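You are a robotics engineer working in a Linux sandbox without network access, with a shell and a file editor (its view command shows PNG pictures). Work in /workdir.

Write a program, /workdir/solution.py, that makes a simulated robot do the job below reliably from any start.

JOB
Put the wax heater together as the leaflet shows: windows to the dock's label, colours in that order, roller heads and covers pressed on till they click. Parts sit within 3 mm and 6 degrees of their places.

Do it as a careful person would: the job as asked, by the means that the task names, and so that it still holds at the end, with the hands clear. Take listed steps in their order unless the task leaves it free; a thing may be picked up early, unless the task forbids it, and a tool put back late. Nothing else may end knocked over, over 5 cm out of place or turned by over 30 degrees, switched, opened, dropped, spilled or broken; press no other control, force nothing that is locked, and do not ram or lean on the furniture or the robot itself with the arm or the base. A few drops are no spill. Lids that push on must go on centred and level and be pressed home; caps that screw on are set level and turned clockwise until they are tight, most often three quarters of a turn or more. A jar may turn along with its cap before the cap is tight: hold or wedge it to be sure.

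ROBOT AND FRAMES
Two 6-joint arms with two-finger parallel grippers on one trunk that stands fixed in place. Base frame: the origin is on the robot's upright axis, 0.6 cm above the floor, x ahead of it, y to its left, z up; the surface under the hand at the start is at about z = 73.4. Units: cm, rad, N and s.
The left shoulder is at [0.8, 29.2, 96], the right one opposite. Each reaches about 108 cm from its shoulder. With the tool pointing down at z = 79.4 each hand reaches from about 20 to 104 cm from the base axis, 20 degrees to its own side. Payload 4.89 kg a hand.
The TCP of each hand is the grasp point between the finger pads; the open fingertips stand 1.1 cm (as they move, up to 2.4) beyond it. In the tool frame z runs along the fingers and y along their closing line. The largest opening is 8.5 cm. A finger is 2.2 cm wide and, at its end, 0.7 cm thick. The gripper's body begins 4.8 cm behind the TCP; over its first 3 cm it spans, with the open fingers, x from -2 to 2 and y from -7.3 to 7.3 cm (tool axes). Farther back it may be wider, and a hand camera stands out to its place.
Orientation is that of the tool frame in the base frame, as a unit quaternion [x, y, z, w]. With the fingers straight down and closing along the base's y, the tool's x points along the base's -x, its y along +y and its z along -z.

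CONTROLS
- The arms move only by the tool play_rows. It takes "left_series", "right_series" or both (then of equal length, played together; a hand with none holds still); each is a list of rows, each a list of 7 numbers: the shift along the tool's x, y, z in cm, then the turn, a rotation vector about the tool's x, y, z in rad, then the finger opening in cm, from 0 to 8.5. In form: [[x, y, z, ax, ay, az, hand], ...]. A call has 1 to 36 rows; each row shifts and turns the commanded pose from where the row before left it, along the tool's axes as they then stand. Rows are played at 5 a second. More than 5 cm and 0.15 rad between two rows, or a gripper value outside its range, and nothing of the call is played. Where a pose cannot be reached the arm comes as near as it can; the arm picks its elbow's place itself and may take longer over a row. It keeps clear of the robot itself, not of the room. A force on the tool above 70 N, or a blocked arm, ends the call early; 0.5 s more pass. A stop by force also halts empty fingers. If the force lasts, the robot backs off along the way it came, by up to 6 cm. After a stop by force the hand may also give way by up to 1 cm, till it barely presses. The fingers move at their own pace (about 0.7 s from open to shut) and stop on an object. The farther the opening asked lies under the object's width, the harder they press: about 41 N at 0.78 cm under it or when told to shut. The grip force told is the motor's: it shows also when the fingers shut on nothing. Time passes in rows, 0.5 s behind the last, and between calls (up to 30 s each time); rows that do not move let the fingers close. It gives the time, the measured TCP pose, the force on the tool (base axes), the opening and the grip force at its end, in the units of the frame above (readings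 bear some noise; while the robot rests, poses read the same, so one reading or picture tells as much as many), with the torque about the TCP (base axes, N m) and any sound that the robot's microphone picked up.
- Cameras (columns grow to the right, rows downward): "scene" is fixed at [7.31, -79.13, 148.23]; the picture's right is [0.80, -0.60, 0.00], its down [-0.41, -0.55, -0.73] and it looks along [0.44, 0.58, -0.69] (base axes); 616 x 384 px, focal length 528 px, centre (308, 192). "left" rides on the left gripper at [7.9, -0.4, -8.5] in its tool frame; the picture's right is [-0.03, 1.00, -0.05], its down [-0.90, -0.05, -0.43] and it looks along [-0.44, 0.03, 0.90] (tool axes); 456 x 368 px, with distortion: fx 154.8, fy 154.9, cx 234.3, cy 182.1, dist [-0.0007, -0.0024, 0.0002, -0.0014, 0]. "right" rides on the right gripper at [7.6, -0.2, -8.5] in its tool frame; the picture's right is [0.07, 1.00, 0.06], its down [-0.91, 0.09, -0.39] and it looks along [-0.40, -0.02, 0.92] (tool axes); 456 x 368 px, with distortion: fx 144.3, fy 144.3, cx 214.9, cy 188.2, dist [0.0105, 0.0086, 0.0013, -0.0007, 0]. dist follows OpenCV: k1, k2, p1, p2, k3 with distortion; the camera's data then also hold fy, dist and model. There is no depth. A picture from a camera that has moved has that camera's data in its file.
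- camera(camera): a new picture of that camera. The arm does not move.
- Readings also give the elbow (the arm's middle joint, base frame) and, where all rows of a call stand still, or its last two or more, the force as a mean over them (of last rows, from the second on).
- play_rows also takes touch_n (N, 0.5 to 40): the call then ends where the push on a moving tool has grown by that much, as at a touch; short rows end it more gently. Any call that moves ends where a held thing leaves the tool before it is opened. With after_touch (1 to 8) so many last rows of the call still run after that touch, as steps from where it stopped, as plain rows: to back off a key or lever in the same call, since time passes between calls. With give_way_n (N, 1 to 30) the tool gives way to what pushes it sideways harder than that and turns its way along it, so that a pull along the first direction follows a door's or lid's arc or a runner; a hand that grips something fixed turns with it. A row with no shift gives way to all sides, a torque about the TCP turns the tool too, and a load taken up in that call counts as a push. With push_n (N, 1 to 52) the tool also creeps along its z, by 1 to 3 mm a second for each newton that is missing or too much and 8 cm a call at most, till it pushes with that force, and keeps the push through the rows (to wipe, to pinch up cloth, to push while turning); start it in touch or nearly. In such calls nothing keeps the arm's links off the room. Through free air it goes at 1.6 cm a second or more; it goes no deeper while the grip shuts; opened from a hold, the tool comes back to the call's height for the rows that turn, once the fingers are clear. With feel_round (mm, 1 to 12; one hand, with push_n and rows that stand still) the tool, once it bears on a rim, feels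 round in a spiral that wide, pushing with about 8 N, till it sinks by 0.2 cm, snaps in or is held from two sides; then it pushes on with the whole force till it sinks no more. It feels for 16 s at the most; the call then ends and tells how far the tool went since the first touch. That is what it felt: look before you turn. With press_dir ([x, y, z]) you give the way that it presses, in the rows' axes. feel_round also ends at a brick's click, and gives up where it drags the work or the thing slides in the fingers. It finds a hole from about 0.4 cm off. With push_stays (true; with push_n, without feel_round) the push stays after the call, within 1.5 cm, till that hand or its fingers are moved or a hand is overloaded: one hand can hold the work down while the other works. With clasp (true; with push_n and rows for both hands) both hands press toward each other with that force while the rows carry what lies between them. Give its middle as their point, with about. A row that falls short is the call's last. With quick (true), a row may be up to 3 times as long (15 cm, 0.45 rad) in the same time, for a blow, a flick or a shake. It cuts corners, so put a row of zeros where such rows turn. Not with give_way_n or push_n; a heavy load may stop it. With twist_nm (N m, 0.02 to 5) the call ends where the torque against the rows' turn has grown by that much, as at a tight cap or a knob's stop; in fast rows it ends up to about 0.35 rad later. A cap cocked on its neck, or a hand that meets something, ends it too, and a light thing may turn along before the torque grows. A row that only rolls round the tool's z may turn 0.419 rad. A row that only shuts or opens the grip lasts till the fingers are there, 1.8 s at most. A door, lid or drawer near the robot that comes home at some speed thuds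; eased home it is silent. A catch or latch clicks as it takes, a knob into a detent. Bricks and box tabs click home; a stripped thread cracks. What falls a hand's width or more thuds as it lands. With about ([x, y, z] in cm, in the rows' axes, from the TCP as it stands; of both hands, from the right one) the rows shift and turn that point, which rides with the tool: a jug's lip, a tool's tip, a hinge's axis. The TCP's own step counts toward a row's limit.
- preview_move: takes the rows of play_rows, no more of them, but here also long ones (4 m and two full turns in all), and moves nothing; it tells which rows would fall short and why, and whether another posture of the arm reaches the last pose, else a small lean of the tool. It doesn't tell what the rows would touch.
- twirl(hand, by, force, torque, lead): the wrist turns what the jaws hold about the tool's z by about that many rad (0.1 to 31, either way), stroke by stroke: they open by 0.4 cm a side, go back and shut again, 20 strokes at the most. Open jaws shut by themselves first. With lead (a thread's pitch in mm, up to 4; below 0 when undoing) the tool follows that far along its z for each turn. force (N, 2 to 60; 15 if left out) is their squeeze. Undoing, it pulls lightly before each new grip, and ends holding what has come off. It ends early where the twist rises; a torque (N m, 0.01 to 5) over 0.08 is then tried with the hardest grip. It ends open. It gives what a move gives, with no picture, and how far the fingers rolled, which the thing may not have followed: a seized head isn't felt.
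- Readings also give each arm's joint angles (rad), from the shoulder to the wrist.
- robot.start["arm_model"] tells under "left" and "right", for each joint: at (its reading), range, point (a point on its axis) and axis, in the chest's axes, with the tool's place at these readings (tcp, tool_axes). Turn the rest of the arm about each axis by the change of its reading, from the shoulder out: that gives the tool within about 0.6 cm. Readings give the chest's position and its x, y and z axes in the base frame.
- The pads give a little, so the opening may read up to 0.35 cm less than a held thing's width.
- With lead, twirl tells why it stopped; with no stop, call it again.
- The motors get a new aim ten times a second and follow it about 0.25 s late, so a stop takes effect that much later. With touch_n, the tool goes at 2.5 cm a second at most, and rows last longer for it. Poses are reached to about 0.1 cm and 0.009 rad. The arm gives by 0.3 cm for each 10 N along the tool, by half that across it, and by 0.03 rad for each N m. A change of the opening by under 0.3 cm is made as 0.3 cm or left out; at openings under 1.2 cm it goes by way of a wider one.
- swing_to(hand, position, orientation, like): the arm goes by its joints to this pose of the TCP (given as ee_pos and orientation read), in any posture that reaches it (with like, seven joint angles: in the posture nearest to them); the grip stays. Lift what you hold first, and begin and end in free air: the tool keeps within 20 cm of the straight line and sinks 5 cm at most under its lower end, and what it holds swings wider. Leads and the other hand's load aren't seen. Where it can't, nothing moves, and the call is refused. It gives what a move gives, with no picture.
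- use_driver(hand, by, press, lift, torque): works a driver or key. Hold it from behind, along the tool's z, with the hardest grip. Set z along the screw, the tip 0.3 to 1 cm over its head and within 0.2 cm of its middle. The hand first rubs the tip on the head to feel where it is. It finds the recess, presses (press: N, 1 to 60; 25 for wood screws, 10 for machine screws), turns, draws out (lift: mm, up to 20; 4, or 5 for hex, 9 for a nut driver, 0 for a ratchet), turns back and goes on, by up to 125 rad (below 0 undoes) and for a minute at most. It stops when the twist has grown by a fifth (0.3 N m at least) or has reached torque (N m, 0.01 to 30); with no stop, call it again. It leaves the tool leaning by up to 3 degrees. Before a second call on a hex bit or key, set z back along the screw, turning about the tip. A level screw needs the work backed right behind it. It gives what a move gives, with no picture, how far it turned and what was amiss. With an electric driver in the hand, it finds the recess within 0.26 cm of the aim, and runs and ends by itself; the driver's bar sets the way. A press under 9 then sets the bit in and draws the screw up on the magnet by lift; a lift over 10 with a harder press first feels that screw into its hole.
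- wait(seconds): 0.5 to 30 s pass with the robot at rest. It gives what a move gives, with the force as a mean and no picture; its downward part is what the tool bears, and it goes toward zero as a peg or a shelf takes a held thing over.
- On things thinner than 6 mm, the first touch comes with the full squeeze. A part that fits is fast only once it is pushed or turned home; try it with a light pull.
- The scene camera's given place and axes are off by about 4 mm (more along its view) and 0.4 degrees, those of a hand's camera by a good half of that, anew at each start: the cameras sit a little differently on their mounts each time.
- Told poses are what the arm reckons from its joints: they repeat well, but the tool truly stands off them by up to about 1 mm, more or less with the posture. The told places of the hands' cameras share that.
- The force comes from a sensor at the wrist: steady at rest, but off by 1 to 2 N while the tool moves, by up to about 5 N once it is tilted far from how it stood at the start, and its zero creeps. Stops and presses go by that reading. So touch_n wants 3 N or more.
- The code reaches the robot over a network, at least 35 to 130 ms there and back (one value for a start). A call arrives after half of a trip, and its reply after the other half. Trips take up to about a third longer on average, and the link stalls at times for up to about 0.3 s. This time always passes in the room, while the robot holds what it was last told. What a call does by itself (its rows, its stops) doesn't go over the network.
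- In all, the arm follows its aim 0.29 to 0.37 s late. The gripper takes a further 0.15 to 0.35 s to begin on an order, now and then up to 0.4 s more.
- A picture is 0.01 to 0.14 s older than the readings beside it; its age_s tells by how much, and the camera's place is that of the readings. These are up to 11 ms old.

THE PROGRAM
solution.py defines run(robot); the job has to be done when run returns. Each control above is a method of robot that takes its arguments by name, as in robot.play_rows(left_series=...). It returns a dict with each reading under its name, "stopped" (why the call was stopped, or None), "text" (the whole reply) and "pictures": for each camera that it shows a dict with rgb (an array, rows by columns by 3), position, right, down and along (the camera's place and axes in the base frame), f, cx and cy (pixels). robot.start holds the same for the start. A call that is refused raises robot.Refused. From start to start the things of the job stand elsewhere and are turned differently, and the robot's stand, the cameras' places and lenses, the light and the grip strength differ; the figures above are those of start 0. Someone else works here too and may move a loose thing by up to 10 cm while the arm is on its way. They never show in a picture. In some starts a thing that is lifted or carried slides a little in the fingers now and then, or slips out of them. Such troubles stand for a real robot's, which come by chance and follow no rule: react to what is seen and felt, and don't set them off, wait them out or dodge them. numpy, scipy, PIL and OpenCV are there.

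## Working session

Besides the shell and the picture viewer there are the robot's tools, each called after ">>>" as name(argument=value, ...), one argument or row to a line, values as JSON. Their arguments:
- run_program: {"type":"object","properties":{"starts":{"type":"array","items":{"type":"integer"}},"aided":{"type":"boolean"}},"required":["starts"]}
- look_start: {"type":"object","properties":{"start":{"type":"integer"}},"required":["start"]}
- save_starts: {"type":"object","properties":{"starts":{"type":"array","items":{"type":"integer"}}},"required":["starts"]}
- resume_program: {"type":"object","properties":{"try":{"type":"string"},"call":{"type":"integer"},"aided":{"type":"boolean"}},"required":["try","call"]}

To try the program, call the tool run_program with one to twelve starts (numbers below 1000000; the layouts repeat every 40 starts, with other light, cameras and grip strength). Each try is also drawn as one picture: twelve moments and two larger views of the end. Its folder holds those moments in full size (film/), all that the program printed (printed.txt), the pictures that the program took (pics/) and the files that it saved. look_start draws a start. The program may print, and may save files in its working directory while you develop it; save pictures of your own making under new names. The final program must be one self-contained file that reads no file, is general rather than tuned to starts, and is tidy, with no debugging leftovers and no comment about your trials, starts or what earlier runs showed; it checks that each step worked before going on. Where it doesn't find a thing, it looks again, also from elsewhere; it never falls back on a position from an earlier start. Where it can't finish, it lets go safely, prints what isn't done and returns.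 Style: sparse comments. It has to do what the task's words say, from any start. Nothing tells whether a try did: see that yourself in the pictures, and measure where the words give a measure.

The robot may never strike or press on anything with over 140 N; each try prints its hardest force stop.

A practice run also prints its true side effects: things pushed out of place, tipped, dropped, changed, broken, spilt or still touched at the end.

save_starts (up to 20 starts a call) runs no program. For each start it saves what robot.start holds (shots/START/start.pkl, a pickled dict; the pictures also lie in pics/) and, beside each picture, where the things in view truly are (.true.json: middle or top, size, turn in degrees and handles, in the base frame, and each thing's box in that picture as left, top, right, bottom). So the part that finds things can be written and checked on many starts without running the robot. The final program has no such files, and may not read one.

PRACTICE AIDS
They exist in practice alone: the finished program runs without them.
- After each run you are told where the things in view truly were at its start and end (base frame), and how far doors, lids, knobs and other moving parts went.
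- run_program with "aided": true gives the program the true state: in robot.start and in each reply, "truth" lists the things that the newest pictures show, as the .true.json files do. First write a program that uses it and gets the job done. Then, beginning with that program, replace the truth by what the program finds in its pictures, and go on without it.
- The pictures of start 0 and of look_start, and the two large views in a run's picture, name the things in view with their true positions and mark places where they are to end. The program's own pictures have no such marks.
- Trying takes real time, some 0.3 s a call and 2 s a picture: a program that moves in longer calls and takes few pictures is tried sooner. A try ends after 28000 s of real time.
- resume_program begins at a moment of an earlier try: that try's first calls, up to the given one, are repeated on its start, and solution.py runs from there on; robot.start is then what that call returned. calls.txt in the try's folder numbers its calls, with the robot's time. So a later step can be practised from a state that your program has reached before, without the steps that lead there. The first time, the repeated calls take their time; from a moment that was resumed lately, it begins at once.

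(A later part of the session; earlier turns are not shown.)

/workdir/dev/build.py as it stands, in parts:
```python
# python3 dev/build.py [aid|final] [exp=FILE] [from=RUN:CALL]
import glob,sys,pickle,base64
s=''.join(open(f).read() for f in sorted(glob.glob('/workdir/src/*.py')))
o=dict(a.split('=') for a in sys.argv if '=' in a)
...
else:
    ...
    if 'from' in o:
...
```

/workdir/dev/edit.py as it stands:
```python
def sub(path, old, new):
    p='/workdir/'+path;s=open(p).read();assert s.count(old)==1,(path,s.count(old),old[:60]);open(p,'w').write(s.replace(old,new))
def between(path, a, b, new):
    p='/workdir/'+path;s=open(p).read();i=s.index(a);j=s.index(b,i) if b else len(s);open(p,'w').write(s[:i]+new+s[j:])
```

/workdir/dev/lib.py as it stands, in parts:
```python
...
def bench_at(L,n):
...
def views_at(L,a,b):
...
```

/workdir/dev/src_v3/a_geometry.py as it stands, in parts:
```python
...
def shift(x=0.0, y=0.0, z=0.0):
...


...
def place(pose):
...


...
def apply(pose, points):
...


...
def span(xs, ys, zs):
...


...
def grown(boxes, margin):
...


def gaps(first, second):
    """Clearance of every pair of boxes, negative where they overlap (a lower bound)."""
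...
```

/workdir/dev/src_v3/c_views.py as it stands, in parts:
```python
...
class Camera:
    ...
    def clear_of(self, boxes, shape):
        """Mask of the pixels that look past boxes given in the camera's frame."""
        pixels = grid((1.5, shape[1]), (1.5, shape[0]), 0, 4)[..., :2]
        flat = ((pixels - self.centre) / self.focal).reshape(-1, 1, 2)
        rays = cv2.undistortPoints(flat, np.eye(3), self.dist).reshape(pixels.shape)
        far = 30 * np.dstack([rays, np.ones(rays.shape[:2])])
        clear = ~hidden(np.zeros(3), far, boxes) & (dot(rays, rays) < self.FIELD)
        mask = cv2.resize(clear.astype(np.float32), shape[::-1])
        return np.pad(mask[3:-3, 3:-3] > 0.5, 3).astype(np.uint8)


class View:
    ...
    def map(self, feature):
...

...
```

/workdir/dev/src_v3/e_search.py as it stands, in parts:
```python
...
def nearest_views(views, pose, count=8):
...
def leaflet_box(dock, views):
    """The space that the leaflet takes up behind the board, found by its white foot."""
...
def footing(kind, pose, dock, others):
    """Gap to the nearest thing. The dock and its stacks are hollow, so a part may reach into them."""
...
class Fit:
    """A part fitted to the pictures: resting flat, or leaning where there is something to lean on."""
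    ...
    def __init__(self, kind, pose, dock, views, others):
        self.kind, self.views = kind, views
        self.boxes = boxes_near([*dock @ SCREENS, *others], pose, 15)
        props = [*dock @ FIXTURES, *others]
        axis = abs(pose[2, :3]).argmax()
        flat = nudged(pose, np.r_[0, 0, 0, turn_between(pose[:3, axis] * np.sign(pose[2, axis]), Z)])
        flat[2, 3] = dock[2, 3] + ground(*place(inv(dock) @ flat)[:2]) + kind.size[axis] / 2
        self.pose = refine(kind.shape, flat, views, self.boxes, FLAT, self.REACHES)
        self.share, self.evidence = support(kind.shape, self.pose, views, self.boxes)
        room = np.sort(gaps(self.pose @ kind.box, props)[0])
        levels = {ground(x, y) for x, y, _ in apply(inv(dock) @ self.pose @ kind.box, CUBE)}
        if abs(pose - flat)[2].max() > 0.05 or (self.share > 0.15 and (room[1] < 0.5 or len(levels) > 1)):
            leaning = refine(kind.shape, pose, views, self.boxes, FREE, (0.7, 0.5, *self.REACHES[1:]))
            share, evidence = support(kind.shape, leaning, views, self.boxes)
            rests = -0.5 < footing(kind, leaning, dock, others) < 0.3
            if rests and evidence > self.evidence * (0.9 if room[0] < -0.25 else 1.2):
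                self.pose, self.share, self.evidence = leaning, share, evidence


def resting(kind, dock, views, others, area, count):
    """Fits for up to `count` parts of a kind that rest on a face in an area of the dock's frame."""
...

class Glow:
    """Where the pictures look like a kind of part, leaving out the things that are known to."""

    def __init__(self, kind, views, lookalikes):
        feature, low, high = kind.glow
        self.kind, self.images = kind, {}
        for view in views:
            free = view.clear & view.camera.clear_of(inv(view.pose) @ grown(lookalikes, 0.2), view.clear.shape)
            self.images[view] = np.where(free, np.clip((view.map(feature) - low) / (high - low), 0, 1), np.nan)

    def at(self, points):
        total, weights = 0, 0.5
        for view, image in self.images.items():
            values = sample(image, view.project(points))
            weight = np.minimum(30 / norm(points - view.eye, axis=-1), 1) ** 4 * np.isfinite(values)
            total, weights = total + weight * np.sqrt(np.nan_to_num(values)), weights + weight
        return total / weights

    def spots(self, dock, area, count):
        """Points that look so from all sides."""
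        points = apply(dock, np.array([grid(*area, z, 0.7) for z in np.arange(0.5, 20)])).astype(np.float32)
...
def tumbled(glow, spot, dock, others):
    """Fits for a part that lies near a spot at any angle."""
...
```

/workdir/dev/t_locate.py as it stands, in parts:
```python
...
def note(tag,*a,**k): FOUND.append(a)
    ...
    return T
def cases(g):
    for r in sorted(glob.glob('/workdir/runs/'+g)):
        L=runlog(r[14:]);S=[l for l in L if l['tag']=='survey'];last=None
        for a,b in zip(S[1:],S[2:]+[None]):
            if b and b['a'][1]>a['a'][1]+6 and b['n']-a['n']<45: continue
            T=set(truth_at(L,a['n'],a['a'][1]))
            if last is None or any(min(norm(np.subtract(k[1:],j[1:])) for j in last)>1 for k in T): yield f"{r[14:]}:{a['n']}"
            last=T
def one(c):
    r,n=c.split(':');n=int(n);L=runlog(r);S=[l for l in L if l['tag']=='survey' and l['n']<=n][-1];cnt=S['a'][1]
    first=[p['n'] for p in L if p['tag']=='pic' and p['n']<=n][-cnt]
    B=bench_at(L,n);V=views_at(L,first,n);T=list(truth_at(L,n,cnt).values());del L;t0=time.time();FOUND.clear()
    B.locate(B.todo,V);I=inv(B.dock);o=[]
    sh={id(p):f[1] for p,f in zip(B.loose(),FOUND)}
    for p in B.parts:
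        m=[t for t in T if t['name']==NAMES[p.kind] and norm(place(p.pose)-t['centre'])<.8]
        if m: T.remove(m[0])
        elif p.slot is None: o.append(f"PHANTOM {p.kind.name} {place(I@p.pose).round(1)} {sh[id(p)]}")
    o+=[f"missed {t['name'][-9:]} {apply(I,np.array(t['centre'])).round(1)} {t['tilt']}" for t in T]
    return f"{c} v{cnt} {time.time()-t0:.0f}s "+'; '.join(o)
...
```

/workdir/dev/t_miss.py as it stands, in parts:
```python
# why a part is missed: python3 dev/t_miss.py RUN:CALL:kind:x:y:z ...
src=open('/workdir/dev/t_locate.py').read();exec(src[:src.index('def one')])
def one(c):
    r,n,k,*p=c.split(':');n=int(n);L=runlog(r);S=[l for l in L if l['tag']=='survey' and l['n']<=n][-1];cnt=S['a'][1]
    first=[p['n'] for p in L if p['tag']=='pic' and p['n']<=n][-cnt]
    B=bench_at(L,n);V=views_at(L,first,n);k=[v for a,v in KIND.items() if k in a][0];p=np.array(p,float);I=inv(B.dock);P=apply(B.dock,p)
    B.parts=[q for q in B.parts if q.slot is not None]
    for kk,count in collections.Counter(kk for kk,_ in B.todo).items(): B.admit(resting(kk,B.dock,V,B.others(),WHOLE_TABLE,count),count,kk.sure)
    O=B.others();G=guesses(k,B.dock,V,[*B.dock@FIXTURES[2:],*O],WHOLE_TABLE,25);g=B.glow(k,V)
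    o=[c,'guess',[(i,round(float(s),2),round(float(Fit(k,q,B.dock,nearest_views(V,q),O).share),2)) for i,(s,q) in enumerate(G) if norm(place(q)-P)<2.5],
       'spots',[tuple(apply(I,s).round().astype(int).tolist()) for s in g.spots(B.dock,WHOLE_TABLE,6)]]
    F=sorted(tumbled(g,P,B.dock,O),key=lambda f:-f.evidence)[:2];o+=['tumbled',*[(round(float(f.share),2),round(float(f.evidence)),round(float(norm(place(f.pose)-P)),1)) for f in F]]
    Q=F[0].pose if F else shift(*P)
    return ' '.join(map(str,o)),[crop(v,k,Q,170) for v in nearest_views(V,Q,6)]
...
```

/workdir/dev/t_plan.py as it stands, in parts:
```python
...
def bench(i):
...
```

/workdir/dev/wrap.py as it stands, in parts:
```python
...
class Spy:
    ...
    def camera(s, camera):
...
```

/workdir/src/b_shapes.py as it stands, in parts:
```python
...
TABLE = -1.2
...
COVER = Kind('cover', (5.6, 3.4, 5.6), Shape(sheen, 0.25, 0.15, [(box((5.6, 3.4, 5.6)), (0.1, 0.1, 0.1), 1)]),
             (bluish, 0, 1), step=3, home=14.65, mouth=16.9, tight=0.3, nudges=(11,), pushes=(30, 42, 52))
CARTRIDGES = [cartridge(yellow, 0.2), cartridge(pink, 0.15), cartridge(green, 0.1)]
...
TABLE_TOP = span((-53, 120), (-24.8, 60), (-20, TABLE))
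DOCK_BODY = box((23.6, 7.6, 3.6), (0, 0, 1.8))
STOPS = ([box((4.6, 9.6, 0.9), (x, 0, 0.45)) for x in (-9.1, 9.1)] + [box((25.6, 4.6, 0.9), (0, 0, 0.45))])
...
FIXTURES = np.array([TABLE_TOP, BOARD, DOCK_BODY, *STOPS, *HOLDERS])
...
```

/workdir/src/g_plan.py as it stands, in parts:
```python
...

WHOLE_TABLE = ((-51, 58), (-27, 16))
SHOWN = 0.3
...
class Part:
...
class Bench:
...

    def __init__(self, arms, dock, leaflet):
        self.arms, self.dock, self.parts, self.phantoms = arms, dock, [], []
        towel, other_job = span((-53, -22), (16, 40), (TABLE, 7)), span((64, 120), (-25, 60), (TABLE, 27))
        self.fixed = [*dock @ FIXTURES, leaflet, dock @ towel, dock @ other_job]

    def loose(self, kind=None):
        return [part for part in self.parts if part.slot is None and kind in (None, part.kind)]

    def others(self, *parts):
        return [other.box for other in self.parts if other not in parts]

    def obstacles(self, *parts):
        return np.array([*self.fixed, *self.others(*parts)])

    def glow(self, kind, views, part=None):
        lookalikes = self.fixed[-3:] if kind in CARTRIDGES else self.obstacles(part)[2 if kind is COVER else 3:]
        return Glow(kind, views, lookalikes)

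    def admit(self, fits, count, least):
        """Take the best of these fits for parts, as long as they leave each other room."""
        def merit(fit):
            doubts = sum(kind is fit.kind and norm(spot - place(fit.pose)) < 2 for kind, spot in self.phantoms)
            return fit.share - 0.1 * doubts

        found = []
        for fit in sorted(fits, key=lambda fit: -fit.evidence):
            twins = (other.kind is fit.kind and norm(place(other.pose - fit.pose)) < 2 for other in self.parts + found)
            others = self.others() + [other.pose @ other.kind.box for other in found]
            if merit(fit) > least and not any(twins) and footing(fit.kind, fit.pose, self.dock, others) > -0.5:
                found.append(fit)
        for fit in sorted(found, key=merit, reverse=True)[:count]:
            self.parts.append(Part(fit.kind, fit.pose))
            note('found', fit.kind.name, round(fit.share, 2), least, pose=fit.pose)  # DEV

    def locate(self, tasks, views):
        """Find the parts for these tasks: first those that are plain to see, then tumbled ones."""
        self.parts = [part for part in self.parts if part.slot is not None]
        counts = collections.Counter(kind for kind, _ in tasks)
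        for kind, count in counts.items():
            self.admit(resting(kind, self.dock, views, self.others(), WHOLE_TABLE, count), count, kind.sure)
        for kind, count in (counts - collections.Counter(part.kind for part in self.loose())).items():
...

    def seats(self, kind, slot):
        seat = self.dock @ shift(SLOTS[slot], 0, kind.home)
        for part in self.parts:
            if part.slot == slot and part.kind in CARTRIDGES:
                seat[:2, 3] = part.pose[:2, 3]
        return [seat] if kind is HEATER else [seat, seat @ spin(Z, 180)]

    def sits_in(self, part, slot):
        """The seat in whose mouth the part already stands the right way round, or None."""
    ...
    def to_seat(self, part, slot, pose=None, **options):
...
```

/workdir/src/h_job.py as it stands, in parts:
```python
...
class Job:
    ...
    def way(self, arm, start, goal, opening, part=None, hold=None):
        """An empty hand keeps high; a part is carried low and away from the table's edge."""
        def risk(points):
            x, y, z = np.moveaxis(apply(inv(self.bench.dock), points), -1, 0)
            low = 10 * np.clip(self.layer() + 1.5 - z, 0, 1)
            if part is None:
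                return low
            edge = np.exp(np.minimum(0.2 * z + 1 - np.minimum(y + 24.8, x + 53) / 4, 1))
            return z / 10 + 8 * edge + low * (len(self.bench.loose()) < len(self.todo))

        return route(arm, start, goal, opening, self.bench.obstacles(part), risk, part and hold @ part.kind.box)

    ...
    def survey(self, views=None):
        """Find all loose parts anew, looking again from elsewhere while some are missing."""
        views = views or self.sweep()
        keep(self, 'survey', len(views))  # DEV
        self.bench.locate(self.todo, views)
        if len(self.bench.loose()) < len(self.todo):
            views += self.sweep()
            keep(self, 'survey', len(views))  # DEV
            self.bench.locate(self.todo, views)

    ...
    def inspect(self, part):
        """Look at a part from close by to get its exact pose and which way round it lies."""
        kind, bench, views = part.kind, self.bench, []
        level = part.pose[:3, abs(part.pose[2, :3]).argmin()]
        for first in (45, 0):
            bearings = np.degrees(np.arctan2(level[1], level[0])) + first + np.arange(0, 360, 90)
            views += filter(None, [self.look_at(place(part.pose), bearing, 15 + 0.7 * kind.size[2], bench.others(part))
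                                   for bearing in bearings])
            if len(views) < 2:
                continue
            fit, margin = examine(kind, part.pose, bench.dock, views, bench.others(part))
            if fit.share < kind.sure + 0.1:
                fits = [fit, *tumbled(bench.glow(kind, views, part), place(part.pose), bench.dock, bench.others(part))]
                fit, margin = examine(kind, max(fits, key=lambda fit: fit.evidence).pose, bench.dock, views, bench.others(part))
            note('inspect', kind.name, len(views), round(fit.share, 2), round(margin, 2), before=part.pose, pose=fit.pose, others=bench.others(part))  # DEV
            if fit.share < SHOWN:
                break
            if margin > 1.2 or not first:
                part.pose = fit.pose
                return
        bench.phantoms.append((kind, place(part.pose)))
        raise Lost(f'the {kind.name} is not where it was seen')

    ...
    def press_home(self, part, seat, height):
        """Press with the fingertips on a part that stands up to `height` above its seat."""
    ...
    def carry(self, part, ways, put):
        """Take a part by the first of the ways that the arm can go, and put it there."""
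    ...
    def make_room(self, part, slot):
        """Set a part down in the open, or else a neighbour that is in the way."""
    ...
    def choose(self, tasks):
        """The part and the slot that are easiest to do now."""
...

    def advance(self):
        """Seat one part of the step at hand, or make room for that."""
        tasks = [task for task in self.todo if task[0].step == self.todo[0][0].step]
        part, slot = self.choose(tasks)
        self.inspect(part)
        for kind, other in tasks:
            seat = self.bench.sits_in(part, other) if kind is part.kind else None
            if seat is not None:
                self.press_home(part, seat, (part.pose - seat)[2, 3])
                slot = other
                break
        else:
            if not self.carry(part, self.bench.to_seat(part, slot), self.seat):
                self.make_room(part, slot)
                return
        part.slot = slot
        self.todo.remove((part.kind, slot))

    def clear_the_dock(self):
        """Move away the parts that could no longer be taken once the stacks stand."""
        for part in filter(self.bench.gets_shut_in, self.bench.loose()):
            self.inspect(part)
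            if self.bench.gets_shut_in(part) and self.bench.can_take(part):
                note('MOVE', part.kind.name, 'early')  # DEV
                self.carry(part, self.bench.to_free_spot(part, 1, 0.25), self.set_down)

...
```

```bash
cd /workdir && python3 - <<'E'
import sys;sys.path.insert(0,'dev')
from edit import *
sub('src/c_views.py',"far = 30 * np","far = 200 * np")
between('src/e_search.py','class Glow:','    def at(','''class Glow:
    """Where the pictures of the table look like a kind of part, leaving out the things that are known to."""

    def __init__(self, kind, views, table, lookalikes):
        feature, low, high = kind.glow
        self.kind, self.images = kind, {}
        for view in views:
            beside, free = (view.camera.clear_of(inv(view.pose) @ grown(boxes, 0.2), view.clear.shape)
                            for boxes in ([table], lookalikes))
            image = np.clip((view.map(feature) - low) / (high - low), 0, 1)
            self.images[view] = np.where(view.clear & free & ~beside, image, np.nan)

''')
sub('src/g_plan.py',"WHOLE_TABLE = ((-51, 58), (-27, 16))","WHOLE_TABLE = ((-51, 58), (-27, 24))")
between('src/g_plan.py','    def __init__(self, arms, dock, leaflet):','    def seats(','''    def __init__(self, arms, dock, leaflet):
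        self.arms, self.dock, self.parts, self.letdowns = arms, dock, [], []
        towel, far_end = span((-53, -22), (16, 40), (TABLE, 7)), span((64, 120), (-25, 60), (TABLE, 27))
        self.fixed = [*dock @ FIXTURES, leaflet, dock @ towel, dock @ far_end]

    def loose(self, kind=None):
        return [part for part in self.parts if part.slot is None and kind in (None, part.kind)]

    def obstacles(self, *parts):
        return np.array([*self.fixed, *(other.box for other in self.parts if other not in parts)])

    def others(self, *parts):
        return list(self.obstacles(*parts)[len(FIXTURES):])

    def glow(self, kind, views, part=None):
        lookalikes = self.fixed[-3:] if kind in CARTRIDGES else self.obstacles(part)[2 if kind is COVER else 3:]
        return Glow(kind, views, self.fixed[0], lookalikes)

    def has_room(self, fit, found):
        """Whether a part can be where this fit has it; of the stacks it can only reach into those that are open."""
        kind, steps = fit.kind, collections.Counter(part.slot for part in self.parts)
        shut = [part.box for part in self.parts if part.slot is not None and steps[part.slot] not in (1, kind.step)]
        shut.append(self.fixed[2 if all(steps[slot] for slot in range(3)) else 0])
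        others = self.others() + [other.pose @ other.kind.box for other in found]
        twins = (other.kind is kind and norm(place(other.pose - fit.pose)) < 2 for other in self.parts + found)
        gap = min(footing(kind, fit.pose, self.dock, others), gaps(fit.pose @ kind.box, shut).min())
        return gap > -0.5 and not any(twins)

    def merit(self, fit, glow=None):
        """How credible a fit is; less so where one like it has come to nothing before."""
        doubts = sum(kind is fit.kind and norm(spot - place(fit.pose)) < 3.5 for kind, spot in self.letdowns)
        return fit.share - 0.15 * doubts + (0.3 * glow.at(place(fit.pose)[None])[0] if glow else 0)

    def admit(self, fits, count, glow=None):
        """Take the best of these fits for parts, as long as they leave each other room; gives their merits."""
        found = []
        for fit in sorted(fits, key=lambda fit: -fit.evidence):
            if self.has_room(fit, found):
                found.append(fit)
        found = sorted(found, key=lambda fit: -self.merit(fit, glow))[:count]
        self.parts += [Part(fit.kind, fit.pose) for fit in found]
        for fit in found:  # DEV
            note('found', fit.kind.name, round(fit.share, 2), *[0.3, round(self.merit(fit, glow), 2)] * bool(glow), pose=fit.pose)  # DEV
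        return [self.merit(fit, glow) for fit in found]

    def locate(self, tasks, views):
        """Find the parts for these tasks, first those that are plain to see; tells whether all seem found."""
        self.parts = [part for part in self.parts if part.slot is not None]
        counts, merits = collections.Counter(kind for kind, _ in tasks), []
        for kind, count in counts.items():
            fits = resting(kind, self.dock, views, self.others(), WHOLE_TABLE, count)
            self.admit([fit for fit in fits if self.merit(fit) > kind.sure], count)
        for kind, count in (counts - collections.Counter(part.kind for part in self.loose())).items():
            glow, others = self.glow(kind, views), self.others()
            fits = list(resting(kind, self.dock, views, others, WHOLE_TABLE, count + 1))
            for spot in glow.spots(self.dock, WHOLE_TABLE, 3 + count):
                fits += tumbled(glow, spot, self.dock, others)
            for slot, height in itertools.product(range(3), np.arange(0, kind.depth, 0.8)):
                pose = shift(z=height) @ self.seats(kind, slot)[0]
                if kind.step == tasks[0][0].step and nearest_views(views, pose):
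                    fits.append(Fit(kind, pose, self.dock, nearest_views(views, pose), others))
            merits += self.admit([fit for fit in fits if fit.share > 0.22], count, glow)
        return len(self.loose()) == len(tasks) and min(merits, default=1) > 0.55

''')
sub('src/h_job.py','''        self.bench.locate(self.todo, views)
        if len(self.bench.loose()) < len(self.todo):
''','''        if not self.bench.locate(self.todo, views):
''')
sub('src/h_job.py','''        bench.phantoms.append((kind, place(part.pose)))
''','')
between('src/h_job.py','    def advance(','    def clear_the_dock(','''    def advance(self):
        """Seat one part of the step at hand, or make room for that."""
        tasks = [task for task in self.todo if task[0].step == self.todo[0][0].step]
        part, slot = self.choose(tasks)
        self.bench.letdowns.append((part.kind, place(part.pose)))
        self.inspect(part)
        for kind, other in tasks:
            seat = self.bench.sits_in(part, other) if kind is part.kind else None
            if seat is not None:
                self.press_home(part, seat, (part.pose - seat)[2, 3])
                part.slot = other
        if part.slot is None and self.carry(part, self.bench.to_seat(part, slot), self.seat):
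            part.slot = slot
        if part.slot is None:
            self.make_room(part, slot)
        else:
            self.todo.remove((part.kind, part.slot))
        self.bench.letdowns.pop()

''')
sub('dev/t_locate.py',"B=bench_at(L,n);V=","B=fresh(r,L,n);V=")
sub('dev/t_miss.py',"B=bench_at(L,n);V=","B=fresh(r,L,n);V=")
sub('dev/t_locate.py',"def cases(g):",'''def fresh(r,L,n):
    B=bench_at(L,n)
    if r<'018': B.fixed[-3]=leaflet_box(B.dock,views_at(L,3,[l['n'] for l in L if l['tag']=='dock'][0]))
    return B
def cases(g):''')
sub('dev/t_locate.py',"B.locate(B.todo,V);","sure=B.locate(B.todo,V);")
sub('dev/t_locate.py',"sh={id(p):f[1]","o+=[] if sure else ['unsure'];sh={id(p):tuple(map(float,f[1::2]))")
sub('dev/t_miss.py',"B.admit(resting(kk,B.dock,V,B.others(),WHOLE_TABLE,count),count,kk.sure)","B.admit([f for f in resting(kk,B.dock,V,B.others(),WHOLE_TABLE,count) if f.share>kk.sure],count)")
E
grep -n "others(" src/*.py | wc -l; time python3 dev/t_locate.py '01[678]_*' 2>&1 | cut -c1-230 > /tmp/loc1.txt; cat /tmp/loc1.txt
```

```text
13
71 cases
016_start15:201 v12 17s missed ge heater [ 37.9 -16.   15.3] 5; missed ge heater [38.   8.2 15.3] 5; missed ge heater [21.   8.1 15.2] 5
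016_start15:268 v12 18s PHANTOM heater [20.8 10.3  3.2] (0.52, 0.71); missed ge heater [20.4 14.2  2.4] 99
017_start1:489 v23 24s unsure; missed cartridge [ -8.6 -15.2   4.5] 90; missed ust cover [ -8.5 -17.9   1.7] 90
017_start1:555 v12 22s unsure; PHANTOM yellow cartridge [ -8.8 -15.1   3.5] (0.37, 0.62); missed cartridge [ -8.6 -15.2   4.5] 90; missed ust cover [ -8.5 -17.9   1.7] 90
017_start1:642 v23 32s unsure; missed cartridge [ -8.6 -15.2   4.5] 90; missed ust cover [ -8.5 -17.9   1.7] 90
017_start1:735 v24 23s unsure; missed cartridge [ -8.6 -15.2   4.5] 90; missed ust cover [ -8.5 -17.9   1.7] 90
017_start1:803 v23 22s unsure; missed cartridge [ -8.6 -15.2   4.5] 90; missed ust cover [ -8.5 -17.9   1.7] 90
017_start12:487 v12 3s PHANTOM cover [ 23.9 -19.4   2.8] (0.4,); missed ust cover [ 31.2 -19.7   1.5] 99
017_start20:118 v12 18s unsure; PHANTOM heater [ 31.6 -24.1   1.6] (0.3, 0.5); PHANTOM cover [-42.5 -26.9   0.5] (0.29, 0.29); missed ge heater [-16.1  -2.2   8.8] 0; missed ust cover [-18.8  -2.1   1.8] 90
017_start26:431 v12 8s unsure; PHANTOM green cartridge [ 5.5 -1.1 15.2] (0.45, 0.45); missed cartridge [ 5.3  0.1 14.9] 47
017_start4:843 v12 5s unsure
017_start7:244 v12 12s unsure
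017_start7:684 v12 3s PHANTOM roller head [ 7.4 15.2 -0. ] (0.6,); missed ller head [ 7.4 16.3 -0. ] 90
018_start17:242 v12 10s unsure; missed cartridge [11.4 12.6  1. ] 104
real	5m1.474s
user	9m47.555s
sys	0m2.749s
```

```bash
cd /workdir && python3 - <<'E'
import sys;sys.path.insert(0,'dev')
from edit import *
sub('src/e_search.py',"rests = -0.5 < footing(kind, leaning, dock, others) < 0.3","rests = -0.5 < footing(kind, leaning, dock, others) < (4 if share > kind.sure + 0.1 else 0.3)")
sub('dev/t_miss.py',"    Q=F[0].pose","    o+=['leaf',apply(I@B.fixed[-3],np.array([[-1,-1,-1.],[1,-1,-1]])).round(1).tolist(),F and gaps(F[0].pose@k.box,B.fixed[-3])]\n    Q=F[0].pose")
E
python3 dev/t_miss.py 018_start17:242:pink:11.4:12.6:1 018_start17:242:green:11.4:12.6:1 017_start7:684:head:7.4:16.3:0 016_start15:268:heater:20.4:14.2:2.4 017_start1:555:yellow:-8.6:-15.2:4.5 017_start20:118:heater:-16.1:-2.2:8.8 | cut -c1-400
```

```text
018_start17:242:pink:11.4:12.6:1 guess [(0, 0.52, 0.34), (1, 0.27, 0.13)] spots [(12, 11, 3), (9, 16, 0), (0, 11, 16), (-11, 10, 18), (-5, 12, 13), (5, 13, 10)] tumbled (0.37, 16, 1.1) (0.37, 16, 1.1) leaf [[-16.3, 13.5, -1.2], [29.3, 19.9, -1.2]] [[-0.97]]
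018_start17:242:green:11.4:12.6:1 guess [] spots [(8, 0, 13), (52, -6, 6), (50, 7, 9), (55, 6, 3), (58, -6, 7), (53, -12, 0)] tumbled (0.03, -16, 6.0) (0.03, -17, 5.8) leaf [[-16.3, 13.5, -1.2], [29.3, 19.9, -1.2]] [[-1.88]]
017_start7:684:head:7.4:16.3:0 guess [] spots [(50, 12, 8), (48, 2, 12), (50, 7, 5), (55, 4, 7), (50, -12, 8), (45, 7, 20)] tumbled (0.83, 33, 0.1) (0.84, 32, 0.1) leaf [[-23.9, 17.4, -1.2], [22.1, 17.2, -1.2]] [[-0.53]]
016_start15:268:heater:20.4:14.2:2.4 guess [] spots [(20, 13, 6), (51, -12, 6), (51, 8, 5), (53, -7, 6), (56, -14, 7), (50, 3, 12)] tumbled (0.57, 44, 2.7) (0.49, 32, 3.1) leaf [[-16.8, 17.1, -1.2], [29.2, 18.6, -1.2]] [[1.92]]
017_start1:555:yellow:-8.6:-15.2:4.5 guess [(4, 0.3, 0.12)] spots [(-8, -12, 6), (-9, -19, 3), (48, 3, 9), (49, -17, 9), (46, -3, 15), (51, -1, 6)] tumbled (0.68, 68, 0.1) (0.68, 68, 0.1) leaf [[-13.5, 24.5, -1.2], [31.1, 13.3, -1.2]] [[25.84]]
017_start20:118:heater:-16.1:-2.2:8.8 guess [] spots [(51, 9, 9), (51, 18, 9), (54, 13, 5), (51, -11, 8), (52, 4, 6), (51, -3, 8)] tumbled (0.79, 51, 0.1) (0.71, 42, 0.1) leaf [[-20.6, 16.9, -1.2], [25.3, 15.1, -1.2]] [[15.71]]
```

View /tmp/m.png

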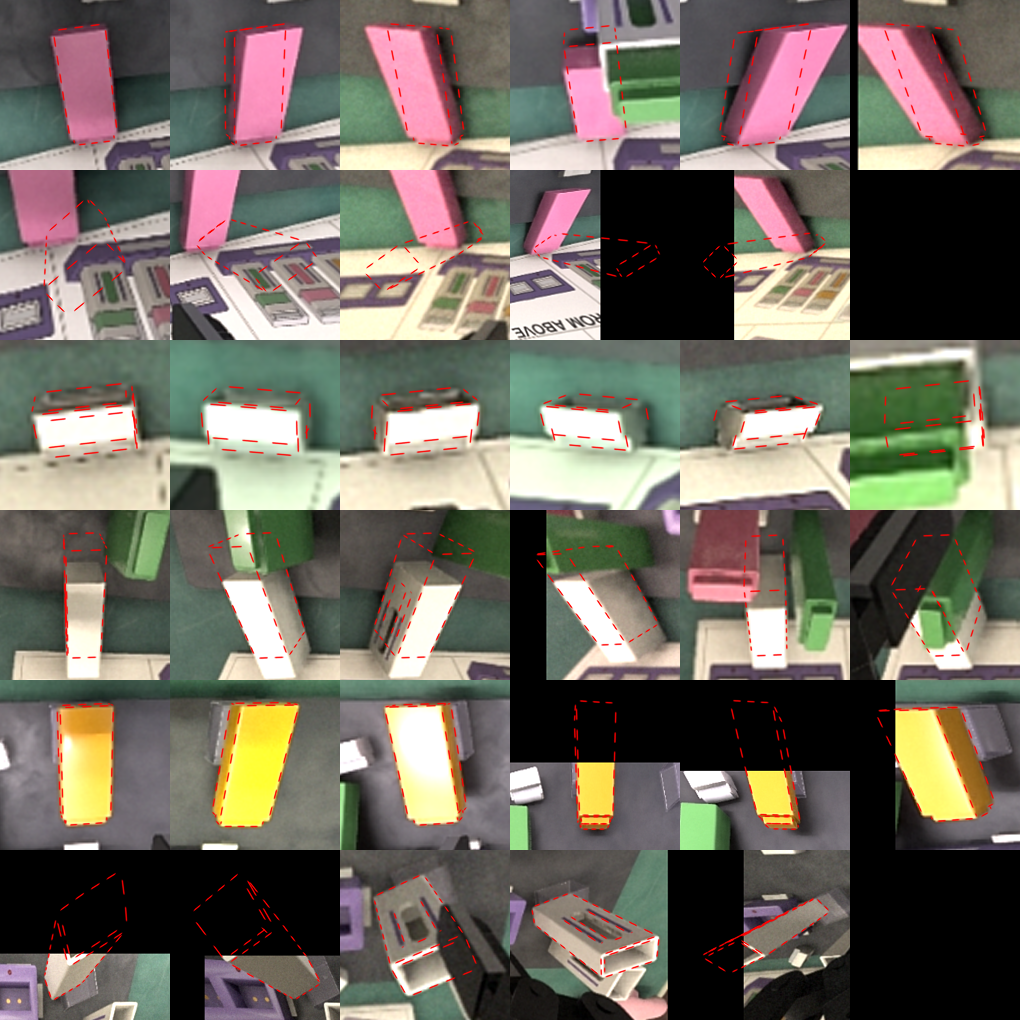

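```bash
cd /workdir && python3 - <<'E'
import sys;sys.path.insert(0,'dev')
from edit import *
between('src/g_plan.py','    def obstacles(self, *parts):','    def has_room(','''    def obstacles(self, *parts):
        return np.array([*self.fixed, *(other.box for other in self.parts if other not in parts)])

    def others(self, *parts):
        """What, apart from the fixtures, may hide or prop up a part."""
        return [*grown(self.fixed[-3:], -0.9), *self.obstacles(*parts)[len(self.fixed):]]

    def glow(self, kind, views, part=None):
        if kind in CARTRIDGES:
            return Glow(kind, views, self.dock @ TABLE_TOP, self.fixed[-3:])
        return Glow(kind, views, self.dock @ MAT, self.obstacles(part)[2 if kind is COVER else 3:])

''')
sub('src/b_shapes.py',"DOCK_BODY =","MAT = span((-49, 49), (-23.5, 60), (TABLE - 0.1, TABLE))\nDOCK_BODY =")
E
time python3 dev/t_locate.py 016_start15:268 017_start1:555 017_start1:803 017_start20:118 017_start26:431 017_start4:843 017_start7:244 017_start7:684 018_start17:242 017_start4:591 2>&1 | cut -c1-230
```

```text
10 cases
017_start1:555 v12 20s unsure; missed ust cover [ -8.5 -17.9   1.7] 90
017_start1:803 v23 22s unsure; missed ust cover [ -8.5 -17.9   1.7] 90
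017_start26:431 v12 8s unsure; PHANTOM green cartridge [ 5.5 -1.1 15.2] (0.45, 0.45); missed cartridge [ 5.3  0.1 14.9] 47
017_start4:843 v12 5s unsure
real	1m1.745s
user	1m56.861s
sys	0m0.742s
```

```bash
cd /workdir && python3 - <<'E'
import sys;sys.path.insert(0,'dev')
from edit import *
sub('src/h_job.py','''a part is carried low and away from the table's edge."""''','''a part is carried low, away from the table's edge and from the leaflet."""''')
sub('src/h_job.py',"return z / 10 + 8 * edge + low","return z / 10 + 8 * edge + np.maximum(y, 0) / 3 + low")
E
C=$(for d in runs/01[678]_*; do echo -n "$(basename $d):$(grep -m1 ' survey ' $d/notes.txt | cut -d' ' -f1) "; done); time python3 dev/t_locate.py $C 2>&1 | cut -c1-230; python3 dev/mock.py 1 2 | cut -c1-200
```

```text
22 cases
018_start11:48 v20 16s unsure
018_start19:47 v20 22s unsure
1: left 0 rows 2061 risk 2.5x411 legs 3.7 routes 130/0 5s cpu 24s MOVE roller head early MOVE roller head 0.25 MOVE roller head 0.25 X 14 23 14
2: left 0 rows 2235 risk 2.3x474 legs 3.9 routes 144/0 6s cpu 32s MOVE yellow cartridge -0.1 MOVE pink cartridge 0.25 MOVE cover 0.25 MOVE roller head 0.25 X 14 14 14
real	2m44.269s
user	5m19.419s
sys	0m1.236s
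```

```bash
cd /workdir && python3 dev/build.py && df -h /workdir | tail -1
```

```text
1919 lines
/dev/vda        252G  7.0G   75G   9% /
```

>>> run_program(
  starts=[17,19,21,22,23,24,25,27],
  aided=true,
)

```text
start 17: the program ran to its end; ended at 1269 s after 568 calls; force stops 0; side effects: none; picture: runs/019_start17/film.png
truly, at the start (base frame, cm): cartridge heater middle [55.9, 34.5, 80.3], turned 98.0 degrees; yellow wax cartridge middle [37.6, -27.0, 81.8], turned 77.0 degrees; cartridge heater middle [43.5, 25.9, 81.5], turned 64.0 degrees; pink wax cartridge middle [58.5, -13.3, 81.8], turned 102.0 degrees; cartridge heater middle [51.6, 28.1, 81.5], turned 8.0 degrees; green wax cartridge middle [51.6, -24.1, 81.8], turned 86.0 degrees; roller head middle [60.2, 0.0, 77.3], turned -74.0 degrees; dust cover middle [33.2, 0.6, 77.9], turned 21.0 degrees; roller head middle [46.0, -16.6, 77.3], turned 97.0 degrees; dust cover middle [42.3, 17.3, 77.9], turned -89.0 degrees; roller head middle [61.5, 20.7, 77.3], turned -129.0 degrees; dust cover middle [34.5, 12.4, 77.9], turned -34.0 degrees; heater dock middle [51.7, 0.5, 78.0], turned -95.0 degrees; wax heater leaflet middle [77.7, -7.0, 88.3], turned -87.0 degrees; black job board middle [47.2, 0.9, 76.7], turned -95.0 degrees; towel middle [80.7, 34.2, 77.5], its own corners [[91.0, 36.6, 77.2], [86.3, 27.0, 75.3], [86.7, 28.1, 75.9], [75.9, 47.1, 76.1]], 23% lying open
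truly, at the end (base frame, cm): cartridge heater middle [51.8, 0.4, 82.7], turned -95.0 degrees; yellow wax cartridge middle [52.5, 8.1, 85.4], turned -95.0 degrees; cartridge heater middle [51.1, -7.1, 82.7], turned -95.0 degrees; pink wax cartridge middle [51.8, 0.4, 85.4], turned 85.0 degrees; cartridge heater middle [52.5, 8.1, 82.7], turned -95.0 degrees; green wax cartridge middle [51.2, -7.1, 85.4], turned 85.0 degrees; roller head middle [51.8, 0.4, 91.6], turned 85.0 degrees; dust cover middle [51.1, -7.1, 90.8], turned 85.0 degrees; roller head middle [51.2, -7.1, 91.7], turned 85.0 degrees; dust cover middle [52.5, 8.1, 90.8], turned 85.0 degrees; roller head middle [52.5, 8.1, 91.7], turned 85.0 degrees; dust cover middle [51.8, 0.4, 90.8], turned 85.0 degrees; pump head middle [55.9, -78.0, 81.8], turned -95.0 degrees
clock 1269.0 real 1302 cpu 66 231 TROUBLE the roller head has been moved 274 TROUBLE stopped in row 26 (left hand): the hel 508 TROUBLE stopped in row 9 (left hand): the held

start 19: the program ran to its end; ended at 1184 s after 515 calls; force stops 0; side effects: none; picture: runs/019_start19/film.png
truly, at the start (base frame, cm): cartridge heater middle [51.7, 7.0, 81.2], turned -140.0 degrees; yellow wax cartridge middle [60.5, -25.3, 80.3], turned -169.0 degrees; cartridge heater middle [54.6, 24.2, 81.2], turned -92.0 degrees; pink wax cartridge middle [79.0, -5.6, 81.5], turned 4.0 degrees; cartridge heater middle [78.8, 31.9, 81.2], turned -46.0 degrees; green wax cartridge middle [62.9, -14.8, 81.5], turned -100.0 degrees; roller head middle [85.0, 27.9, 77.0], turned -12.0 degrees; dust cover middle [45.0, -10.1, 77.6], turned 71.0 degrees; roller head middle [53.8, 39.7, 76.1], turned 55.0 degrees; dust cover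 middle [47.3, -22.9, 77.1], turned 35.0 degrees; roller head middle [64.6, 41.9, 75.8], turned -78.0 degrees; dust cover middle [74.0, -10.4, 77.6], turned -45.0 degrees; heater dock middle [70.5, 5.6, 77.7], turned -103.0 degrees; black job board middle [66.1, 6.6, 76.4], turned -103.0 degrees
truly, at the end (base frame, cm): cartridge heater middle [72.3, 12.9, 82.4], turned -103.0 degrees; yellow wax cartridge middle [72.3, 12.9, 85.1], turned -103.0 degrees; cartridge heater middle [70.5, 5.6, 82.4], turned -103.0 degrees; pink wax cartridge middle [70.6, 5.6, 85.1], turned 77.0 degrees; cartridge heater middle [68.8, -1.8, 82.4], turned -103.0 degrees; green wax cartridge middle [68.9, -1.8, 85.1], turned -103.0 degrees; roller head middle [72.3, 12.9, 91.4], turned 77.0 degrees; dust cover middle [68.8, -1.8, 90.5], turned 77.0 degrees; roller head middle [70.6, 5.6, 91.3], turned 77.0 degrees; dust cover middle [72.3, 12.9, 90.5], turned 77.0 degrees; roller head middle [68.8, -1.8, 91.4], turned 77.0 degrees; dust cover middle [70.5, 5.6, 90.5], turned 77.0 degrees; pump head middle [63.4, -72.7, 81.5], turned -103.0 degrees
clock 1183.8 real 1172 cpu 91 218 TROUBLE stopped in row 5 (right hand): the hel

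start 21: the program ran to its end; ended at 914 s after 410 calls; force stops 0; side effects: none; picture: runs/019_start21/film.png
truly, at the start (base frame, cm): cartridge heater middle [62.5, 21.3, 79.9], turned -45.0 degrees; yellow wax cartridge middle [75.0, -38.6, 74.5], turned -175.0 degrees; cartridge heater middle [68.5, 27.8, 79.9], turned 82.0 degrees; pink wax cartridge middle [80.3, -21.3, 80.2], turned -114.0 degrees; cartridge heater middle [84.8, 27.7, 79.9], turned 166.0 degrees; green wax cartridge middle [63.6, -40.9, 74.5], turned 152.0 degrees; roller head middle [61.8, 2.1, 75.7], turned -49.0 degrees; dust cover middle [66.1, -15.3, 76.3], turned 91.0 degrees; roller head middle [59.5, 10.4, 75.7], turned -17.0 degrees; dust cover middle [67.7, 13.6, 76.3], turned -85.0 degrees; roller head middle [75.6, 21.2, 75.7], turned -16.0 degrees; dust cover middle [87.0, -14.5, 76.3], turned 19.0 degrees; black job board middle [75.9, 0.8, 75.1], turned -86.0 degrees; heater dock middle [80.4, 1.2, 76.4], turned -86.0 degrees
truly, at the end (base frame, cm): cartridge heater middle [80.5, 1.2, 81.1], turned -86.0 degrees; yellow wax cartridge middle [79.9, 8.8, 83.8], turned -86.0 degrees; cartridge heater middle [80.9, -6.3, 81.1], turned -86.0 degrees; pink wax cartridge middle [80.5, 1.2, 83.8], turned -86.0 degrees; cartridge heater middle [79.9, 8.8, 81.1], turned -86.0 degrees; green wax cartridge middle [80.9, -6.3, 83.8], turned 94.0 degrees; roller head middle [80.5, 1.2, 90.1], turned 94.0 degrees; dust cover middle [79.9, 8.8, 89.2], turned 94.0 degrees; roller head middle [79.8, 8.8, 90.1], turned 94.0 degrees; dust cover middle [80.5, 1.2, 89.2], turned 94.0 degrees; roller head middle [80.9, -6.3, 90.1], turned 95.0 degrees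; dust cover middle [80.9, -6.3, 89.2], turned 94.0 degrees
clock 914.2 real 984 cpu 47

start 22: the program ran to its end; ended at 907 s after 393 calls; force stops 0; side effects: none; picture: runs/019_start22/film.png
truly, at the start (base frame, cm): cartridge heater middle [84.3, 21.5, 79.8], turned 141.0 degrees; yellow wax cartridge middle [66.4, -29.8, 80.1], turned 125.0 degrees; cartridge heater middle [67.5, 14.2, 79.8], turned 116.0 degrees; pink wax cartridge middle [71.4, -35.7, 78.9], turned 177.0 degrees; cartridge heater middle [78.9, 18.3, 79.8], turned -21.0 degrees; green wax cartridge middle [78.6, -6.6, 80.1], turned -161.0 degrees; roller head middle [53.9, 27.4, 75.7], turned -56.0 degrees; dust cover middle [64.1, -18.9, 76.2], turned -118.0 degrees; roller head middle [60.3, 22.3, 75.7], turned -177.0 degrees; dust cover middle [56.8, -6.5, 76.2], turned -5.0 degrees; roller head middle [81.2, 9.8, 75.7], turned 105.0 degrees; dust cover middle [73.6, -20.4, 76.2], turned -4.0 degrees; heater dock middle [71.1, -3.4, 76.3], turned -94.0 degrees; black job board middle [66.6, -3.1, 75.0], turned -94.0 degrees
truly, at the end (base frame, cm): cartridge heater middle [70.6, -11.0, 81.0], turned -95.0 degrees; yellow wax cartridge middle [71.7, 4.3, 83.7], turned 86.0 degrees; cartridge heater middle [71.1, -3.4, 81.0], turned -94.0 degrees; pink wax cartridge middle [71.2, -3.4, 83.7], turned 86.0 degrees; cartridge heater middle [71.7, 4.2, 81.0], turned -95.0 degrees; green wax cartridge middle [70.6, -11.0, 83.7], turned 85.0 degrees; roller head middle [71.2, -3.4, 90.0], turned 85.0 degrees; dust cover middle [71.1, -3.4, 89.1], turned 86.0 degrees; roller head middle [71.7, 4.3, 90.0], turned 86.0 degrees; dust cover middle [71.7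, 4.2, 89.1], turned 86.0 degrees; roller head middle [70.6, -11.0, 90.0], turned 86.0 degrees; dust cover middle [70.6, -11.0, 89.1], turned 85.0 degrees
clock 907.5 real 977 cpu 51

start 23: the program ran to its end; ended at 943 s after 409 calls; force stops 0; side effects: none; picture: runs/019_start23/film.png
truly, at the start (base frame, cm): cartridge heater middle [57.1, 10.0, 80.2], turned 46.0 degrees; yellow wax cartridge middle [53.2, -46.0, 74.8], turned 5.0 degrees; cartridge heater middle [38.4, -3.2, 80.2], turned -105.0 degrees; pink wax cartridge middle [53.9, -33.5, 80.5], turned 90.0 degrees; cartridge heater middle [53.7, 30.7, 76.5], turned -91.0 degrees; green wax cartridge middle [36.5, -45.7, 74.8], turned -6.0 degrees; roller head middle [33.1, -4.7, 76.0], turned -89.0 degrees; dust cover middle [41.7, -21.2, 76.6], turned -108.0 degrees; roller head middle [46.3, -28.0, 76.0], turned -17.0 degrees; dust cover middle [34.8, -13.1, 76.6], turned 167.0 degrees; roller head middle [41.4, 23.9, 74.8], turned -128.0 degrees; dust cover middle [61.5, -37.4, 76.6], turned -143.0 degrees; towel middle [78.3, 26.9, 76.1], its own corners [[88.4, 30.2, 75.9], [84.4, 20.2, 74.0], [84.8, 21.4, 74.5], [72.5, 39.4, 74.8]], 23% lying open; heater dock middle [52.1, -9.0, 76.7], turned -90.0 degrees; black job board middle [47.6, -8.9, 75.4], turned -90.0 degrees; wax heater leaflet middle [81.0, -16.3, 86.9], turned -93.0 degrees
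truly, at the end (base frame, cm): cartridge heater middle [52.2, -1.4, 81.4], turned -91.0 degrees; yellow wax cartridge middle [52.3, -1.3, 84.1], turned -91.0 degrees; cartridge heater middle [52.1, -8.9, 81.4], turned -90.0 degrees; pink wax cartridge middle [52.1, -9.0, 84.1], turned 89.0 degrees; cartridge heater middle [52.1, -16.6, 81.4], turned -91.0 degrees; green wax cartridge middle [52.1, -16.5, 84.1], turned 89.0 degrees; roller head middle [52.3, -1.3, 90.3], turned 89.0 degrees; dust cover middle [52.1, -8.9, 89.5], turned 90.0 degrees; roller head middle [52.1, -9.0, 90.3], turned 90.0 degrees; dust cover middle [52.2, -1.4, 89.5], turned 89.0 degrees; roller head middle [52.1, -16.5, 90.3], turned 89.0 degrees; dust cover middle [52.1, -16.6, 89.5], turned -90.0 degrees
clock 942.5 real 971 cpu 46

start 24: the program ran to its end; ended at 1118 s after 483 calls; force stops 0; side effects: none; picture: runs/019_start24/film.png
truly, at the start (base frame, cm): cartridge heater middle [25.2, 24.4, 79.5], turned -74.0 degrees; cartridge heater middle [30.4, 47.0, 75.8], turned 92.0 degrees; pink wax cartridge middle [43.2, -31.5, 74.2], turned -6.0 degrees; cartridge heater middle [46.2, 39.7, 78.3], turned 86.0 degrees; green wax cartridge middle [51.4, -16.9, 79.8], turned -64.0 degrees; roller head middle [54.5, 34.4, 75.4], turned -31.0 degrees; roller head middle [32.6, 31.4, 75.4], turned -106.0 degrees; dust cover middle [53.5, -4.0, 75.9], turned 100.0 degrees; roller head middle [55.9, 23.3, 75.4], turned 53.0 degrees; dust cover middle [53.8, 9.1, 75.9], turned -174.0 degrees; wax heater leaflet middle [73.4, -0.4, 86.3], turned -93.0 degrees; towel middle [72.6, 41.9, 75.5], its own corners [[82.8, 44.9, 75.3], [78.5, 35.1, 73.3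], [78.9, 36.2, 73.9], [67.1, 54.6, 74.1]], 23% lying open; heater dock middle [45.5, 6.6, 76.0], turned -92.0 degrees
truly, at the end (base frame, cm): cartridge heater middle [45.6, 6.6, 80.7], turned -92.0 degrees; yellow wax cartridge middle [45.7, 14.3, 83.4], turned 88.0 degrees; cartridge heater middle [45.3, -0.9, 80.7], turned -92.0 degrees; pink wax cartridge middle [45.6, 6.6, 83.4], turned -92.0 degrees; cartridge heater middle [45.8, 14.3, 80.7], turned -92.0 degrees; green wax cartridge middle [45.3, -0.9, 83.4], turned 88.0 degrees; roller head middle [45.3, -0.8, 89.7], turned 88.0 degrees; dust cover middle [45.3, -0.9, 88.8], turned -92.0 degrees; roller head middle [45.7, 14.3, 89.7], turned 88.0 degrees; dust cover middle [45.6, 6.6, 88.8], turned 89.0 degrees; roller head middle [45.6, 6.6, 89.7], turned 88.0 degrees; dust cover middle [45.8, 14.3, 88.8], turned 87.0 degrees; pump head middle [54.0, -71.5, 79.8], turned -92.0 degrees
clock 1117.8 real 1120 cpu 69

start 25: the program ran to its end; ended at 976 s after 416 calls; force stops 0; side effects: none; picture: runs/019_start25/film.png
truly, at the start (base frame, cm): cartridge heater middle [73.3, 18.5, 80.5], turned 83.0 degrees; yellow wax cartridge middle [85.7, -36.4, 75.2], turned -130.0 degrees; cartridge heater middle [47.8, 24.4, 79.3], turned 20.0 degrees; pink wax cartridge middle [80.6, -14.9, 80.8], turned -138.0 degrees; cartridge heater middle [58.3, 25.4, 80.5], turned -99.0 degrees; green wax cartridge middle [85.5, -19.4, 80.8], turned 122.0 degrees; roller head middle [66.8, -15.7, 76.4], turned 125.0 degrees; dust cover middle [53.0, -8.4, 76.9], turned -118.0 degrees; roller head middle [40.2, 18.8, 75.2], turned -149.0 degrees; dust cover middle [45.2, 10.8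, 76.9], turned 16.0 degrees; roller head middle [74.7, 11.4, 76.4], turned -1.0 degrees; dust cover middle [81.5, 0.4, 76.9], turned -43.0 degrees; black job board middle [67.2, -1.9, 75.7], turned -59.0 degrees; heater dock middle [71.0, 0.5, 77.0], turned -59.0 degrees; towel middle [74.4, 44.8, 76.5], its own corners [[81.3, 52.9, 76.3], [83.1, 42.3, 74.3], [82.8, 43.5, 74.9], [62.8, 52.4, 75.1]], 23% lying open
truly, at the end (base frame, cm): cartridge heater middle [75.1, -6.0, 81.7], turned -59.0 degrees; yellow wax cartridge middle [67.1, 7.0, 84.4], turned 121.0 degrees; cartridge heater middle [71.1, 0.5, 81.7], turned -59.0 degrees; pink wax cartridge middle [71.0, 0.5, 84.4], turned -58.0 degrees; cartridge heater middle [67.1, 7.0, 81.7], turned -59.0 degrees; green wax cartridge middle [75.1, -6.0, 84.4], turned 121.0 degrees; roller head middle [71.0, 0.5, 90.7], turned 122.0 degrees; dust cover middle [67.1, 7.0, 89.8], turned -60.0 degrees; roller head middle [67.1, 7.0, 90.7], turned 121.0 degrees; dust cover middle [71.1, 0.5, 89.8], turned 121.0 degrees; roller head middle [75.1, -6.0, 90.7], turned 122.0 degrees; dust cover middle [75.1, -6.0, 89.8], turned 121.0 degrees
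clock 975.5 real 1011 cpu 47

start 27: the program ran to its end; ended at 999 s after 439 calls; force stops 0; side effects: none; picture: runs/019_start27/film.png
truly, at the start (base frame, cm): cartridge heater middle [70.1, 16.6, 81.3], turned 123.0 degrees; yellow wax cartridge middle [51.8, -35.1, 76.0], turned -175.0 degrees; cartridge heater middle [62.9, 40.3, 77.6], turned -141.0 degrees; pink wax cartridge middle [63.2, -23.6, 81.6], turned -66.0 degrees; cartridge heater middle [67.1, 26.9, 81.3], turned -173.0 degrees; green wax cartridge middle [57.1, -21.9, 81.6], turned 80.0 degrees; roller head middle [57.6, 20.8, 77.2], turned -173.0 degrees; dust cover middle [36.3, -28.1, 76.5], turned 171.0 degrees; roller head middle [66.1, -11.1, 77.2], turned -10.0 degrees; dust cover middle [46.2, 7.1, 77.7], turned -85.0 degrees; roller head middle [46.2, 15.7, 77.2], turned -10.0 degrees; dust cover middle [48.6, 22.3, 77.7], turned -73.0 degrees; heater dock middle [59.6, 2.6, 77.8], turned -101.0 degrees; black job board middle [55.2, 3.4, 76.5], turned -101.0 degrees; wax heater leaflet middle [87.0, -9.4, 88.1], turned -116.0 degrees
truly, at the end (base frame, cm): cartridge heater middle [61.0, 10.1, 82.5], turned -100.0 degrees; yellow wax cartridge middle [61.0, 10.1, 85.2], turned -100.0 degrees; cartridge heater middle [58.2, -4.9, 82.5], turned -100.0 degrees; pink wax cartridge middle [59.7, 2.6, 85.2], turned -100.0 degrees; cartridge heater middle [59.7, 2.6, 82.5], turned -101.0 degrees; green wax cartridge middle [58.3, -4.9, 85.2], turned 79.0 degrees; roller head middle [61.0, 10.1, 91.5], turned 80.0 degrees; dust cover middle [58.2, -4.9, 90.6], turned 79.0 degrees; roller head middle [58.2, -4.9, 91.5], turned 79.0 degrees; dust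 cover middle [61.0, 10.1, 90.6], turned 79.0 degrees; roller head middle [59.7, 2.6, 91.5], turned 80.0 degrees; dust cover middle [59.7, 2.6, 90.6], turned 80.0 degrees; pump head middle [56.2, -75.9, 81.6], turned -101.0 degrees
clock 999.4 real 1016 cpu 51 262 TROUBLE the roller head has been moved
```

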